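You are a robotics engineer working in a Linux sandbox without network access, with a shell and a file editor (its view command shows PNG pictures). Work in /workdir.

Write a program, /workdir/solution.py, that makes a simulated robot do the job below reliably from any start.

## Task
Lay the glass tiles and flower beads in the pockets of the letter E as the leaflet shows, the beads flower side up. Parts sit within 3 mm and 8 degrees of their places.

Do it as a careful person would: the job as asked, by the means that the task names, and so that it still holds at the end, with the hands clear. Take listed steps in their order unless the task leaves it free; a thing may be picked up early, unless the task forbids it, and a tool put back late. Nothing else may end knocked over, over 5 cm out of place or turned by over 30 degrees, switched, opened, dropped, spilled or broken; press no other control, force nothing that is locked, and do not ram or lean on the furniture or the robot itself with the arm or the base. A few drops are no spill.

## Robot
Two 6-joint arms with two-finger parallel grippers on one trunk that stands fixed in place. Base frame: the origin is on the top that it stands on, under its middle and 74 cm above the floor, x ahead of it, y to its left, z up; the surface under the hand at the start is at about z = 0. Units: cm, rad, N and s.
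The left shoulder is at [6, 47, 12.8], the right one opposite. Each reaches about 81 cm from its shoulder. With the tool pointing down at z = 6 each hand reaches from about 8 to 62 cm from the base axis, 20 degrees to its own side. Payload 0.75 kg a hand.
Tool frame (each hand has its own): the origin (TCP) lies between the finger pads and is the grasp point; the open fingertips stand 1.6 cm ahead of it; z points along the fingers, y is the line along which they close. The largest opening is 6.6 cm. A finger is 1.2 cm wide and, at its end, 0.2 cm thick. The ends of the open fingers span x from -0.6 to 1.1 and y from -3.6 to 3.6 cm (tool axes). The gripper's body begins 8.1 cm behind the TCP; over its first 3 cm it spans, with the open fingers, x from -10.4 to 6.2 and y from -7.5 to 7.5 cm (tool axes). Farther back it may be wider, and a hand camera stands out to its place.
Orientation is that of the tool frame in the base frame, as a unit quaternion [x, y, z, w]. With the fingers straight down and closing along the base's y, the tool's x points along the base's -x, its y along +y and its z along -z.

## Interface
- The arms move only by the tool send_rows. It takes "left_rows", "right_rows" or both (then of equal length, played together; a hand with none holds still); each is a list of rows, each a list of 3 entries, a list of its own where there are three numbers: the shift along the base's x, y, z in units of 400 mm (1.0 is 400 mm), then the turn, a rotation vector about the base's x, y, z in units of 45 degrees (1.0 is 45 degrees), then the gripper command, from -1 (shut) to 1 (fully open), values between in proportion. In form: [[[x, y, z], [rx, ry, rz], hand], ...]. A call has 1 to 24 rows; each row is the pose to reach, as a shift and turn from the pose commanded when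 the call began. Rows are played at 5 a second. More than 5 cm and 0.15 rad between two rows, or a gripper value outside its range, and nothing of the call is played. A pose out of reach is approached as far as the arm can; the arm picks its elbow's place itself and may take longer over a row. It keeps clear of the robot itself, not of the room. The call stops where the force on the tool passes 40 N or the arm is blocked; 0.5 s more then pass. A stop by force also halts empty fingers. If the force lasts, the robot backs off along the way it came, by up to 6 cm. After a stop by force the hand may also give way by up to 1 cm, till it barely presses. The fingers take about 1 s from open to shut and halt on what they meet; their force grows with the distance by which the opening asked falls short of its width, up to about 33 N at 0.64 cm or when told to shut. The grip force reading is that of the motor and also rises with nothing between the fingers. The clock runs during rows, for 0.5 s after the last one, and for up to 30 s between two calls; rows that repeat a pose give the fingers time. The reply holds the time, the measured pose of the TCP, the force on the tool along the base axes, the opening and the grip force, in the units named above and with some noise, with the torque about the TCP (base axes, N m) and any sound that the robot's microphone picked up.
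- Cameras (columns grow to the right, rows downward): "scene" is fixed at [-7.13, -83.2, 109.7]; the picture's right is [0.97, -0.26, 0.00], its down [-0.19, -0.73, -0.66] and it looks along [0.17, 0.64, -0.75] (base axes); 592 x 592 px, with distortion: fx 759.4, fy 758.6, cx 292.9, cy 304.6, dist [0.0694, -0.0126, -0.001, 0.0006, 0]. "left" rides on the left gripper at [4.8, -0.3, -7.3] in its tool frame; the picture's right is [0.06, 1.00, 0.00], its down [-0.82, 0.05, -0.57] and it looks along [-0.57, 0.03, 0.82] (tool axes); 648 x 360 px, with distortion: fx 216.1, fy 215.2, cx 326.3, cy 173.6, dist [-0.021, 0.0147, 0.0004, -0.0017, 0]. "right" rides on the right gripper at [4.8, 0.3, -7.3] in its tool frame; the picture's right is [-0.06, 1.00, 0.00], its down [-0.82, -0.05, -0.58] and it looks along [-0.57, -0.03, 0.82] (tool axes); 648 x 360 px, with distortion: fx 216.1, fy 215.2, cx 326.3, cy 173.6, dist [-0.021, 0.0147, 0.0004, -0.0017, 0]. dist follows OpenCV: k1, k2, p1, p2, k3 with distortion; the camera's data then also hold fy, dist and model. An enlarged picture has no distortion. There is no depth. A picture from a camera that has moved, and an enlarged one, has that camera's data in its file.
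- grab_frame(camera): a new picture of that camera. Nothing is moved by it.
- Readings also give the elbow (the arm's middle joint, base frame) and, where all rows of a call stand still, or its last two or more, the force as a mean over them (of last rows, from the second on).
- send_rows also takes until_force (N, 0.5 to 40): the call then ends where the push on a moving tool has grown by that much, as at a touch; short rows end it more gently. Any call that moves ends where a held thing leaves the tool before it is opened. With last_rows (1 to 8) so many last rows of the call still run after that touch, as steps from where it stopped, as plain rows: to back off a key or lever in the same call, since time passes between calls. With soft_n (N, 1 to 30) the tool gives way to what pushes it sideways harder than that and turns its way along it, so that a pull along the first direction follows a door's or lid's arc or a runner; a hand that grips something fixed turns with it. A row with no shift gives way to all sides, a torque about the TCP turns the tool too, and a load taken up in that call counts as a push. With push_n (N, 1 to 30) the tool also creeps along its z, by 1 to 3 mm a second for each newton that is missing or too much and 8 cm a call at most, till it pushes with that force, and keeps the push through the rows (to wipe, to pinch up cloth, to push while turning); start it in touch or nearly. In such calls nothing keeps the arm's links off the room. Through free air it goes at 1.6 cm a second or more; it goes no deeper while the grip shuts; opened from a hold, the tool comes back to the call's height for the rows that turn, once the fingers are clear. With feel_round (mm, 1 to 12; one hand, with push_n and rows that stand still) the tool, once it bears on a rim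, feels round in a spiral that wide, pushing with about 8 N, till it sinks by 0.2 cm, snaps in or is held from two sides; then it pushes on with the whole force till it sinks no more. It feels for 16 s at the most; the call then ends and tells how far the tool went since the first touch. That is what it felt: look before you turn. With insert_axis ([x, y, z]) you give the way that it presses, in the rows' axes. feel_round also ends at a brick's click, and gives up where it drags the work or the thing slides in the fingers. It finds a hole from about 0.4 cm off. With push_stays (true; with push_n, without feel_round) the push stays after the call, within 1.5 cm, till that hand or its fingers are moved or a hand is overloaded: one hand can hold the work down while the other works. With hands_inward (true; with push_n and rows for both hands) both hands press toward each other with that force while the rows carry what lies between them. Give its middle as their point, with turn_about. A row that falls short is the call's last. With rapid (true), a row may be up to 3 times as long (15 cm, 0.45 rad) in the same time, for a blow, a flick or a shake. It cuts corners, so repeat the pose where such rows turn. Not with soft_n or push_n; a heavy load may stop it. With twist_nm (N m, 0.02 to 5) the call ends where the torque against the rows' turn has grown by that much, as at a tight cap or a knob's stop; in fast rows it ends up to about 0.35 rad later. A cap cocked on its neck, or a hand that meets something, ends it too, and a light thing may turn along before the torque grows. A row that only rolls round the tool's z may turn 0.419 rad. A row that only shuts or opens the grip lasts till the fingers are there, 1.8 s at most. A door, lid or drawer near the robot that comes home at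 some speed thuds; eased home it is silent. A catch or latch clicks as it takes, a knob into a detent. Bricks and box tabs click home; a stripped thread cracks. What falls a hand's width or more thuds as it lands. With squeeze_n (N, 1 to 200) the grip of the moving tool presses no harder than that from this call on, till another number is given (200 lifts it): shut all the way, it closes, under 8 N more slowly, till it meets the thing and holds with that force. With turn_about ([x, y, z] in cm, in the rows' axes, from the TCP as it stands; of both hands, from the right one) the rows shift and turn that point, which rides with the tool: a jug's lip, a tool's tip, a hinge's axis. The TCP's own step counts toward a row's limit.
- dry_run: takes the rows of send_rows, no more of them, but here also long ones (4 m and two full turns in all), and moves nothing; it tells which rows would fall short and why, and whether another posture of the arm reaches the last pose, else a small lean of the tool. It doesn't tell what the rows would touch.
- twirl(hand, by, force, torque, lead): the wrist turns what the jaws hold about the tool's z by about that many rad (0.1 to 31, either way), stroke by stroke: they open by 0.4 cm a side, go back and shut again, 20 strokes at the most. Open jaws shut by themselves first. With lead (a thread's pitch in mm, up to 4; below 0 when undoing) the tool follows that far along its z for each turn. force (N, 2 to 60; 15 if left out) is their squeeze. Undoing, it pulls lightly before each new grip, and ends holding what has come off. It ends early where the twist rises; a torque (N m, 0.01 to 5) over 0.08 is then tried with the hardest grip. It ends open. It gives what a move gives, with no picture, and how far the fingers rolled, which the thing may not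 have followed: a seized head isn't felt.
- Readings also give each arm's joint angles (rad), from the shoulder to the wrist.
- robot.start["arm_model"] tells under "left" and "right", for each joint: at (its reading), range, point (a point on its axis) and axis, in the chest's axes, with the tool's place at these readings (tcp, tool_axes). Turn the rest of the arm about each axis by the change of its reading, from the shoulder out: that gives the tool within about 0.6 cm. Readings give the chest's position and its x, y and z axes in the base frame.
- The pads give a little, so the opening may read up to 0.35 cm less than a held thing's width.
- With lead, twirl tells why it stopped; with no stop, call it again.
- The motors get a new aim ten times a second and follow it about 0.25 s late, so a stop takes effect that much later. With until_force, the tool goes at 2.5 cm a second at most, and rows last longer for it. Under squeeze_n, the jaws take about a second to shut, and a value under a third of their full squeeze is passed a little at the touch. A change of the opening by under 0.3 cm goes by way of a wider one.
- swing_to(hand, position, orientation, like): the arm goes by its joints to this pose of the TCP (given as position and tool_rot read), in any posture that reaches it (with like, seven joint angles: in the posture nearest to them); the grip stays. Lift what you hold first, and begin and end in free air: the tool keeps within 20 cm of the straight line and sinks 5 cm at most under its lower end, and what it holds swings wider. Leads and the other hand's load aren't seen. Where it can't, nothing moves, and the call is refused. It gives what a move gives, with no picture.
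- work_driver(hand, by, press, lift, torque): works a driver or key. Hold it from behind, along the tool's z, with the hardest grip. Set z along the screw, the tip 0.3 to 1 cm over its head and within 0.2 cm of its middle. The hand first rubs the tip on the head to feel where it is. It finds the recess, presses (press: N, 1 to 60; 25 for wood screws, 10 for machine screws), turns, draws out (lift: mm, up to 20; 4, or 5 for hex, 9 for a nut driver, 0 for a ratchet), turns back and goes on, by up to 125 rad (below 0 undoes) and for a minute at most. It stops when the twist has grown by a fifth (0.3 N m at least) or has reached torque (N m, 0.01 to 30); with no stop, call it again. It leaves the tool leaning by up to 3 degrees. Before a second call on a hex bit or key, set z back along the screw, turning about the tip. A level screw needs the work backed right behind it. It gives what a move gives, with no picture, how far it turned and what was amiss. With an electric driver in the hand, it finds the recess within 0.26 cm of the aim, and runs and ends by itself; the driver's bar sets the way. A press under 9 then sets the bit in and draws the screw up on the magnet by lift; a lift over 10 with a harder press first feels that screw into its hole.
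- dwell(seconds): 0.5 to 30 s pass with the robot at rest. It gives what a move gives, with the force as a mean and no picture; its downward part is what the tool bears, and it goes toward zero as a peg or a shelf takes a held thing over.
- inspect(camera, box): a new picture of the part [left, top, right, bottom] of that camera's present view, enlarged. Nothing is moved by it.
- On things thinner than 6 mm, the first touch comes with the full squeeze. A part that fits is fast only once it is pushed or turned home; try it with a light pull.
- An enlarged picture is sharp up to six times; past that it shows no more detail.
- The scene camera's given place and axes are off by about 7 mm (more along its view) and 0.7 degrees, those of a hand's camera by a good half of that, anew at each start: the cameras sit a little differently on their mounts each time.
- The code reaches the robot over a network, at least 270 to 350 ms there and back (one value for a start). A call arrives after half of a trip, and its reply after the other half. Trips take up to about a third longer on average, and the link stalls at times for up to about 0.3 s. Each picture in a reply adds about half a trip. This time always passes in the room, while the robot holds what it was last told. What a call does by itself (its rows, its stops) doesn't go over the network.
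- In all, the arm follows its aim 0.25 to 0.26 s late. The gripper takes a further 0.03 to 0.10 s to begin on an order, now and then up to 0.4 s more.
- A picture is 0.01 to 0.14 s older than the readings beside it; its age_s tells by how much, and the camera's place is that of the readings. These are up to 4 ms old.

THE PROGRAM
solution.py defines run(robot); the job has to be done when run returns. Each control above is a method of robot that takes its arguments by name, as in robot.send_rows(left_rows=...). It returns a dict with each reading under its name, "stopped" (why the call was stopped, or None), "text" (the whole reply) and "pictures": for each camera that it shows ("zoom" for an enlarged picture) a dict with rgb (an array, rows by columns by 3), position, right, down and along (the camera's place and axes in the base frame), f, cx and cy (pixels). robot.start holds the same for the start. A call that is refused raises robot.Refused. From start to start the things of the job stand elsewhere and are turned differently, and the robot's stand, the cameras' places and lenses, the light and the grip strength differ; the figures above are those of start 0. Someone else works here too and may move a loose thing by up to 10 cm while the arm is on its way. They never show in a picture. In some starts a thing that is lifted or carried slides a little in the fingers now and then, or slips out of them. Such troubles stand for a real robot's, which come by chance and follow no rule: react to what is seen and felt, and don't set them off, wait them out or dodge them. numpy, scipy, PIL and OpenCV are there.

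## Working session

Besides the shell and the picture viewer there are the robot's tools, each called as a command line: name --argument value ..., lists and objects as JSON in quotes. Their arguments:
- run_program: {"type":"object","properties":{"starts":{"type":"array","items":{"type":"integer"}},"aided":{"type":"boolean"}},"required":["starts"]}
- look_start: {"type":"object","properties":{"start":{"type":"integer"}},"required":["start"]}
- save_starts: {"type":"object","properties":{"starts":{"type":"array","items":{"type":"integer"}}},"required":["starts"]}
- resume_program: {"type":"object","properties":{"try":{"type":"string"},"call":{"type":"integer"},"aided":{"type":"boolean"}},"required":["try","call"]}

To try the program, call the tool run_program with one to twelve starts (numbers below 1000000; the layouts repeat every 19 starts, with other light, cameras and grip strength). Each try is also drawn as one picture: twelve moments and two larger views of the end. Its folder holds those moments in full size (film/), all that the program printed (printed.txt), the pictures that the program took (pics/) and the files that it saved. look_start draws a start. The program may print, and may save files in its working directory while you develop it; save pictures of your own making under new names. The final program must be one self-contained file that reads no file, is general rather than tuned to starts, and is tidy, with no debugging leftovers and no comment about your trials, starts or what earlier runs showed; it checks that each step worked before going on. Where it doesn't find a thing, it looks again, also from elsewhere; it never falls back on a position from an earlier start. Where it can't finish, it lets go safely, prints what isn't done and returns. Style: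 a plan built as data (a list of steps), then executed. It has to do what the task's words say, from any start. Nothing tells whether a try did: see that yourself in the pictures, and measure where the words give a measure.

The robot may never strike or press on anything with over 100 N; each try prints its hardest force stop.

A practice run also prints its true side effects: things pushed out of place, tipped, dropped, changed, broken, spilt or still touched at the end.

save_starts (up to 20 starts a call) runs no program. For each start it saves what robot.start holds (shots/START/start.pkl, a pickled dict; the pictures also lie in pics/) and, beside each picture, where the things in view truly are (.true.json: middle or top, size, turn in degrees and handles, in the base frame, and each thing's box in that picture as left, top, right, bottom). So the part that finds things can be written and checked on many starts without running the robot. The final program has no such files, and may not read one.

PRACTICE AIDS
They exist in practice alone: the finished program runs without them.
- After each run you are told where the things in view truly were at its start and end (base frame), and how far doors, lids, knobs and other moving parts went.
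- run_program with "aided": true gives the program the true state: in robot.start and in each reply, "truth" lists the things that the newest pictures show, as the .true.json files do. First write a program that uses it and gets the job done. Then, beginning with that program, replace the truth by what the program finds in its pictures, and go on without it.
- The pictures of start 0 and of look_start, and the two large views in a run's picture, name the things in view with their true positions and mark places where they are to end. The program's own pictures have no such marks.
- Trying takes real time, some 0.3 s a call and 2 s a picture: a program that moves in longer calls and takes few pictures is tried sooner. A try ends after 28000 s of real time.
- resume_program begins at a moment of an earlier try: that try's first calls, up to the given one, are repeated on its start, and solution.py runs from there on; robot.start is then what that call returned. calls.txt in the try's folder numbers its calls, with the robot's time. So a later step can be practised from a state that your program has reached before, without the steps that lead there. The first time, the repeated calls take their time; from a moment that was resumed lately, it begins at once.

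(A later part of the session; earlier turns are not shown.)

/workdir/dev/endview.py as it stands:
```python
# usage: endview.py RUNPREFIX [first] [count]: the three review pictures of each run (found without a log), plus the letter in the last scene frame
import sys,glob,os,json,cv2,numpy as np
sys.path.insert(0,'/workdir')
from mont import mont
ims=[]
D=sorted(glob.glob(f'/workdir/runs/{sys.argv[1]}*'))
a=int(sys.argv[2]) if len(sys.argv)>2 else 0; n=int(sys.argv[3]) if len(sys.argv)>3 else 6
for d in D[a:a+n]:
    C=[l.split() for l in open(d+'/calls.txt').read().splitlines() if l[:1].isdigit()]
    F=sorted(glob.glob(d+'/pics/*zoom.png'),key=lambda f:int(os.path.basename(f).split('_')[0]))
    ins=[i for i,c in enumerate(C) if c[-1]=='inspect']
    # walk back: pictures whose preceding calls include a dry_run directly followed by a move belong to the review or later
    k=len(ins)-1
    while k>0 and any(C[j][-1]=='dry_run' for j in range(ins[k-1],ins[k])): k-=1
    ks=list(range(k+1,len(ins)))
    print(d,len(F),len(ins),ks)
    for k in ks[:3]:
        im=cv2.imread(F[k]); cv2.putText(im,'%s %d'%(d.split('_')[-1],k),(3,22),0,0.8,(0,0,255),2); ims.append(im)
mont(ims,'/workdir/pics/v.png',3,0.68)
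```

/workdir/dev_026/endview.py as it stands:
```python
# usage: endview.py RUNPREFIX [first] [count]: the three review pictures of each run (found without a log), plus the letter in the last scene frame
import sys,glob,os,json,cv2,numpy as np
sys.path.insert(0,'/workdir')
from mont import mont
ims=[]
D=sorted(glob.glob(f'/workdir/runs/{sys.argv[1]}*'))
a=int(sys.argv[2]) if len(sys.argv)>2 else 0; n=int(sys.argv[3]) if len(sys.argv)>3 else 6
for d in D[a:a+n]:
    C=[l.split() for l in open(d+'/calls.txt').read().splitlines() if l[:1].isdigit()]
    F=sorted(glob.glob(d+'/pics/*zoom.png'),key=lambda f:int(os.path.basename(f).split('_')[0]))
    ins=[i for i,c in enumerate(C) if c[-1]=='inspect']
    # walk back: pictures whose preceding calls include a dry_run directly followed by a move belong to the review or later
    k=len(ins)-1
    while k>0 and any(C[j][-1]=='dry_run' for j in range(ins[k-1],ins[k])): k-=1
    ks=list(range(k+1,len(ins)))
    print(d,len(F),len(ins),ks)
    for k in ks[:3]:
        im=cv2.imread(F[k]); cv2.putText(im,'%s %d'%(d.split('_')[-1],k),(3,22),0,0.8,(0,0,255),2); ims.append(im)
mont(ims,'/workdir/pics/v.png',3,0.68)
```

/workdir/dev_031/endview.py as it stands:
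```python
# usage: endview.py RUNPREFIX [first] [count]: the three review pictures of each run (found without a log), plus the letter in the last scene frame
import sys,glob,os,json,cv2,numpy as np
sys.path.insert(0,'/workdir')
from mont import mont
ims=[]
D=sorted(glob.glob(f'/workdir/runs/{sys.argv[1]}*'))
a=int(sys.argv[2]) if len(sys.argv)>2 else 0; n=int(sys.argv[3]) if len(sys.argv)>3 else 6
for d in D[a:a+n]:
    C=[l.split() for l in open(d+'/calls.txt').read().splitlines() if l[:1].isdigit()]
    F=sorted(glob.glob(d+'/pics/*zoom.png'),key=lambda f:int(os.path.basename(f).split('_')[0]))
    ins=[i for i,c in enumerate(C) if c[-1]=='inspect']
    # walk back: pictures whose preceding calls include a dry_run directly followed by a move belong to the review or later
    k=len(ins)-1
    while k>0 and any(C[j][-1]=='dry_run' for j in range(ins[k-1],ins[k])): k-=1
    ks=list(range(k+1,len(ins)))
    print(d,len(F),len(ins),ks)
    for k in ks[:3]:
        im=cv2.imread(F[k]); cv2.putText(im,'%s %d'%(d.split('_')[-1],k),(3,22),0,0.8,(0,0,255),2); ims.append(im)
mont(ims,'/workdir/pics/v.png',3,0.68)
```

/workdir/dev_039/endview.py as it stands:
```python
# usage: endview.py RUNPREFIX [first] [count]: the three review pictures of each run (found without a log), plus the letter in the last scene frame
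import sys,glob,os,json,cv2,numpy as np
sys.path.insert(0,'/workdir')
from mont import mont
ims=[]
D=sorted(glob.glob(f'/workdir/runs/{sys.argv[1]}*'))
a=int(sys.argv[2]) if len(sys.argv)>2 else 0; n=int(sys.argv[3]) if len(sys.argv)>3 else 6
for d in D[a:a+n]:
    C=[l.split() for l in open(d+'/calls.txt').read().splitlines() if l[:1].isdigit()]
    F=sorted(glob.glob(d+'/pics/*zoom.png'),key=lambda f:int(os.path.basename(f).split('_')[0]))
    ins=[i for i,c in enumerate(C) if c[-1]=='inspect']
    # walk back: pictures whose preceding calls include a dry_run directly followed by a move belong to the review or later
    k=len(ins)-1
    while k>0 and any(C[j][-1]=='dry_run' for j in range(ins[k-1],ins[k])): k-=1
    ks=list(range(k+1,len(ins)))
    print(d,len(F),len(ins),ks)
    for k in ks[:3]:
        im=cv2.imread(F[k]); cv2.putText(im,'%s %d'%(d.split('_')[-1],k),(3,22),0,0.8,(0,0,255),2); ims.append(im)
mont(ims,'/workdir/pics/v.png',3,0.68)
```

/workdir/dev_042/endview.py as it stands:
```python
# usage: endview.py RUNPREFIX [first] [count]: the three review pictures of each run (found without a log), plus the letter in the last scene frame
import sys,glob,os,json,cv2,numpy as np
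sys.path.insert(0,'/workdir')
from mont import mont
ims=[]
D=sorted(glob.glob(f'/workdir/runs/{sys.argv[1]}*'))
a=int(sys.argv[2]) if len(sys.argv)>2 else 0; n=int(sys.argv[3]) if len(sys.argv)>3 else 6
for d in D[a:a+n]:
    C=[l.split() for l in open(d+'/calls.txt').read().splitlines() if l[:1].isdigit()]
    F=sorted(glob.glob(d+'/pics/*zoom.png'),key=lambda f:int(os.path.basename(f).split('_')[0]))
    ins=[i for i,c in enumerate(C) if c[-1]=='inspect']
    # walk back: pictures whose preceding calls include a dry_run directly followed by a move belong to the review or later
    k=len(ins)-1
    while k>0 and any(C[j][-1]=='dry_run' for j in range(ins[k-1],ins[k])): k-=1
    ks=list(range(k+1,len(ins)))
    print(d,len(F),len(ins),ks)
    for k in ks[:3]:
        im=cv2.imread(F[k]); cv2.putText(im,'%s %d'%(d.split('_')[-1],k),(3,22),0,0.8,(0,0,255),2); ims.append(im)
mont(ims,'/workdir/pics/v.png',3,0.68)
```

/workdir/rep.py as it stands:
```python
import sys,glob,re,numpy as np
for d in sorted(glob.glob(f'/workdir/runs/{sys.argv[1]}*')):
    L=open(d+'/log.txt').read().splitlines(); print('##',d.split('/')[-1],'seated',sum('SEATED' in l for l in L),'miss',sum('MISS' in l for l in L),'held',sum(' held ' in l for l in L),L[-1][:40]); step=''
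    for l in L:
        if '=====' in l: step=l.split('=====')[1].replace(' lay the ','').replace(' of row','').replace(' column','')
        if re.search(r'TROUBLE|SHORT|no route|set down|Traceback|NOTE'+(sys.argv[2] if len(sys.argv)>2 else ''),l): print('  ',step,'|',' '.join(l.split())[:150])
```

```bash
cd /workdir && python3 rep.py 043 | grep -v "no route\|NOTE search\|unconfirmed" | cut -c1-170; cat runs/043_*/printed.txt | head; python3 dev/endview.py 043 0 6; cp pics/v.png pics/v1.png; python3 dev/endview.py 043 6 6
```

```text
## 043_start400009 seated 33 miss 98 held 20  893.1 p228 cpu 53.97
   green tile 1, 3 | 136.6 p26 NOTE poor hold
   green tile 1, 3 | 136.6 p26 set down [16. 9. 0.] [39.21 -1.33 1. -1.66 0.75] 0.17
   green tile 1, 3 | 143.4 p28 NOTE poor hold
   green tile 1, 3 | 179.6 p33 NOTE poor hold
   green tile 1, 3 | 179.6 p33 set down [10. 15. 0.] [62.89 1.51 1.08 0.23 0.75] 0.24
   green tile 1, 3 | 186.2 p35 NOTE poor hold
## 043_start600003 seated 32 miss 109 held 21  709.8 p219 cpu 45.42
   green tile 1, 3 | 141.4 p38 NOTE second descent
## 043_start600005 seated 32 miss 81 held 18  700.9 p202 cpu 49.12
## 043_start600007 seated 35 miss 73 held 20  668.0 p181 cpu 45.32
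## 043_start600009 seated 38 miss 88 held 23  773.5 p211 cpu 49.69
## 043_start600011 seated 32 miss 89 held 17  728.8 p210 cpu 47.40
   green tile 1, 1 | 89.6 p14 TROUBLE the part is not where it was
## 043_start600013 seated 34 miss 81 held 20  697.4 p185 cpu 44.66
## 043_start600015 seated 33 miss 82 held 18  693.5 p196 cpu 47.51
   yellow tile 5, 1 | 329.1 p92 pick right yellow [ 7.76 -35.85 0. ] [11.85 1.39 0.75 -0.35 -0.56] 4.75 3.70 NOTE offset
   blue bead 4, 4 | 461.6 p134 TROUBLE the part has swung in the fingers
   white tile 6, 1 | 622.8 p183 NOTE second descent
## 043_start600017 seated 37 miss 72 held 19  760.1 p198 cpu 53.53
## 043_start600019 seated 36 miss 84 held 19  688.7 p190 cpu 45.36
## 043_start600022 seated 34 miss 85 held 19  700.7 p195 cpu 46.21
   yellow tile 1, 2 | 260.2 p65 TROUBLE the part is not where it was
## 043_start600041 seated 34 miss 92 held 21  771.1 p217 cpu 54.05
   green tile 1, 3 | 131.4 p29 NOTE poor hold
   green tile 1, 3 | 131.4 p29 set down [10. 15. 0.] [32.28 -1.46 1.32 -1.52 0.75] 0.23
   green tile 1, 3 | 137.9 p31 NOTE poor hold
   green tile 1, 3 | 168.5 p35 NOTE poor hold
   green tile 1, 3 | 168.5 p35 set down [16. 12. 0.] [60.13 1.4 1.28 0.34 0.75] 0.27
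   green tile 1, 3 | 174.6 p37 NOTE poor hold
   white tile 2, 1 | 613.5 p175 NOTE poor hold
   white tile 2, 1 | 613.5 p175 set down [13. 15. 0.] [32.88 -1.36 0.13 -0.05 -0.26] 0.00
/workdir/runs/043_start400009 229 229 [215, 216, 217, 218, 219, 220, 221, 222, 223, 224, 225, 226, 227, 228]
/workdir/runs/043_start600003 220 220 [212, 213, 214, 215, 216, 217, 218, 219]
/workdir/runs/043_start600005 203 203 [196, 197, 198, 199, 200, 201, 202]
/workdir/runs/043_start600007 182 182 [177, 178, 179, 180, 181]
/workdir/runs/043_start600009 212 212 [202, 203, 204, 205, 206, 207, 208, 209, 210, 211]
/workdir/runs/043_start600011 211 211 [207, 208, 209, 210]
/workdir/runs/043_start600013 186 186 [182, 183, 184, 185]
/workdir/runs/043_start600015 197 197 [192, 193, 194, 195, 196]
/workdir/runs/043_start600017 199 199 [192, 193, 194, 195, 196, 197, 198]
/workdir/runs/043_start600019 191 191 [186, 187, 188, 189, 190]
/workdir/runs/043_start600022 196 196 [187, 188, 189, 190, 191, 192, 193, 194, 195]
/workdir/runs/043_start600041 218 218 [209, 210, 211, 212, 213, 214, 215, 216, 217]
```

View /workdir/pics/v1.png

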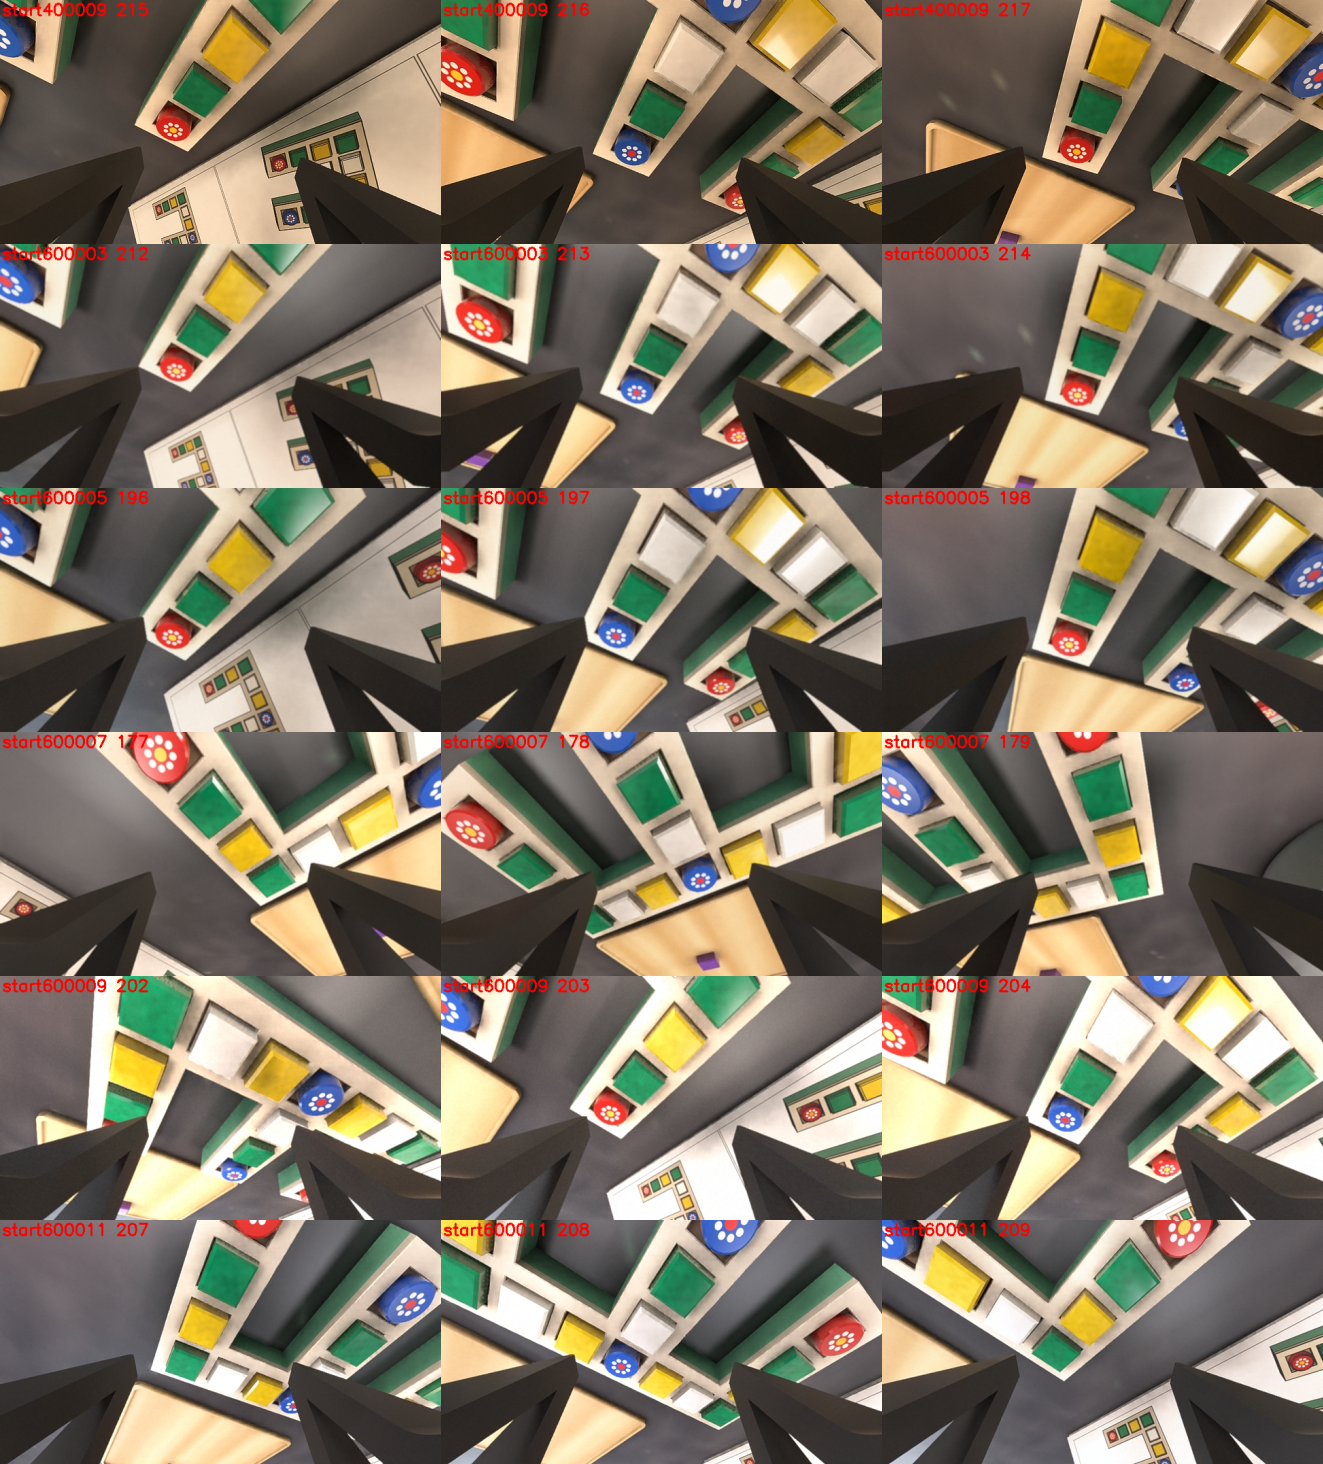

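View /workdir/pics/v.png

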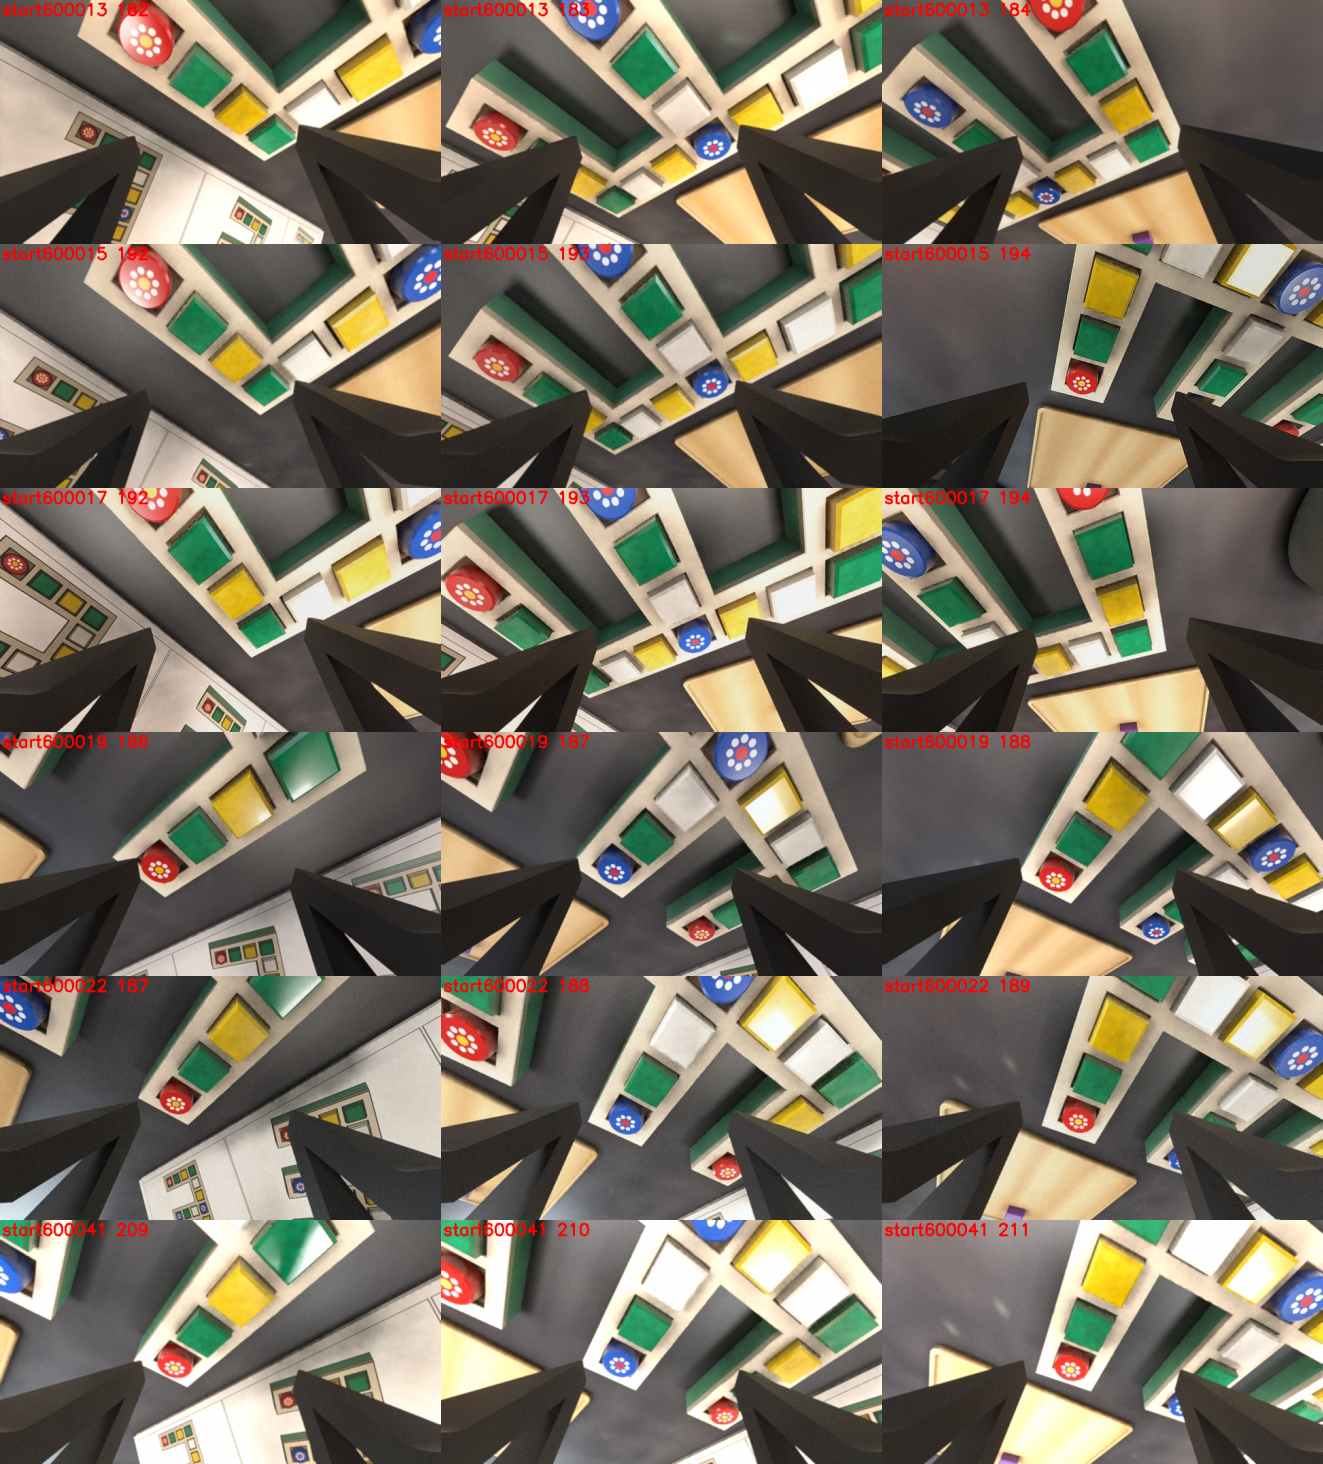

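```bash
cd /workdir && cp -r dev dev_043 && python3 build.py final && python3 dev/lint.py | grep -v "unused local" ; awk 'length>120' solution.py; grep -n -i "DEV\|log(\|keep(\|open(\|traceback\|start0\|truth" solution.py; python3 -c "import solution" && cp solution.py final_candidate.py; sed -n 1,40p solution.py; python3 -c "
print([(s,s%19) for s in range(700000,700024)])"
```

```text
1846 lines
unused globals ['run']
unused attrs []
self attrs undefined set()
longest [(120, 1063), (120, 1239), (120, 1508), (120, 1623), (120, 1707)]
104:        self.log, self.fingers = np.log(self.soft), []
597:        log = np.log(cv2.blur(self.soft, (round(1.0 / self.cell),) * 2))
601:        light += 0.2 * (log.min(-1) > np.log(262))      # what is overexposed is brighter than it reads
638:        red, _, blue = np.log(self.soft[self.seen]).T
655:        log = np.log(cv2.blur(self.soft, (3, 3))[near])
662:    pale, seen = np.log(view.soft[..., 2]), view.seen.astype(np.float32)
"""Lay the tiles and flower beads into the pockets of the letter E.

Lengths are in cm, angles in rad, and poses are 4 x 4 matrices.
"""
from collections import namedtuple
from contextlib import suppress
from functools import lru_cache, partial
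from itertools import islice, product

import cv2
import numpy as np
from numpy.linalg import inv, norm
from scipy.optimize import least_squares, linear_sum_assignment
from scipy.spatial.transform import Rotation


# ------------------------------------------------------------------ geometry

def pose(rot=np.eye(3), at=(0, 0, 0)):
    T = np.eye(4)
    T[:3, :3], T[:3, 3] = rot, at
    return T


def shift(x=0.0, y=0.0, z=0.0):
    return pose(at=(x, y, z))


def carry(T, points):
    return np.asarray(points, float) @ T[:3, :3].T + T[:3, 3]


def rot_y(a):
    return np.array([[np.cos(a), 0, np.sin(a)], [0, 1, 0], [-np.sin(a), 0, np.cos(a)]])


def rot_z(a):
    return np.array([[np.cos(a), -np.sin(a), 0], [np.sin(a), np.cos(a), 0], [0, 0, 1]])


[(700000, 2), (700001, 3), (700002, 4), (700003, 5), (700004, 6), (700005, 7), (700006, 8), (700007, 9), (700008, 10), (700009, 11), (700010, 12), (700011, 13), (700012, 14), (700013, 15), (700014, 16), (700015, 17), (700016, 18), (700017, 0), (700018, 1), (700019, 2), (700020, 3), (700021, 4), (700022, 5), (700023, 6)]
```

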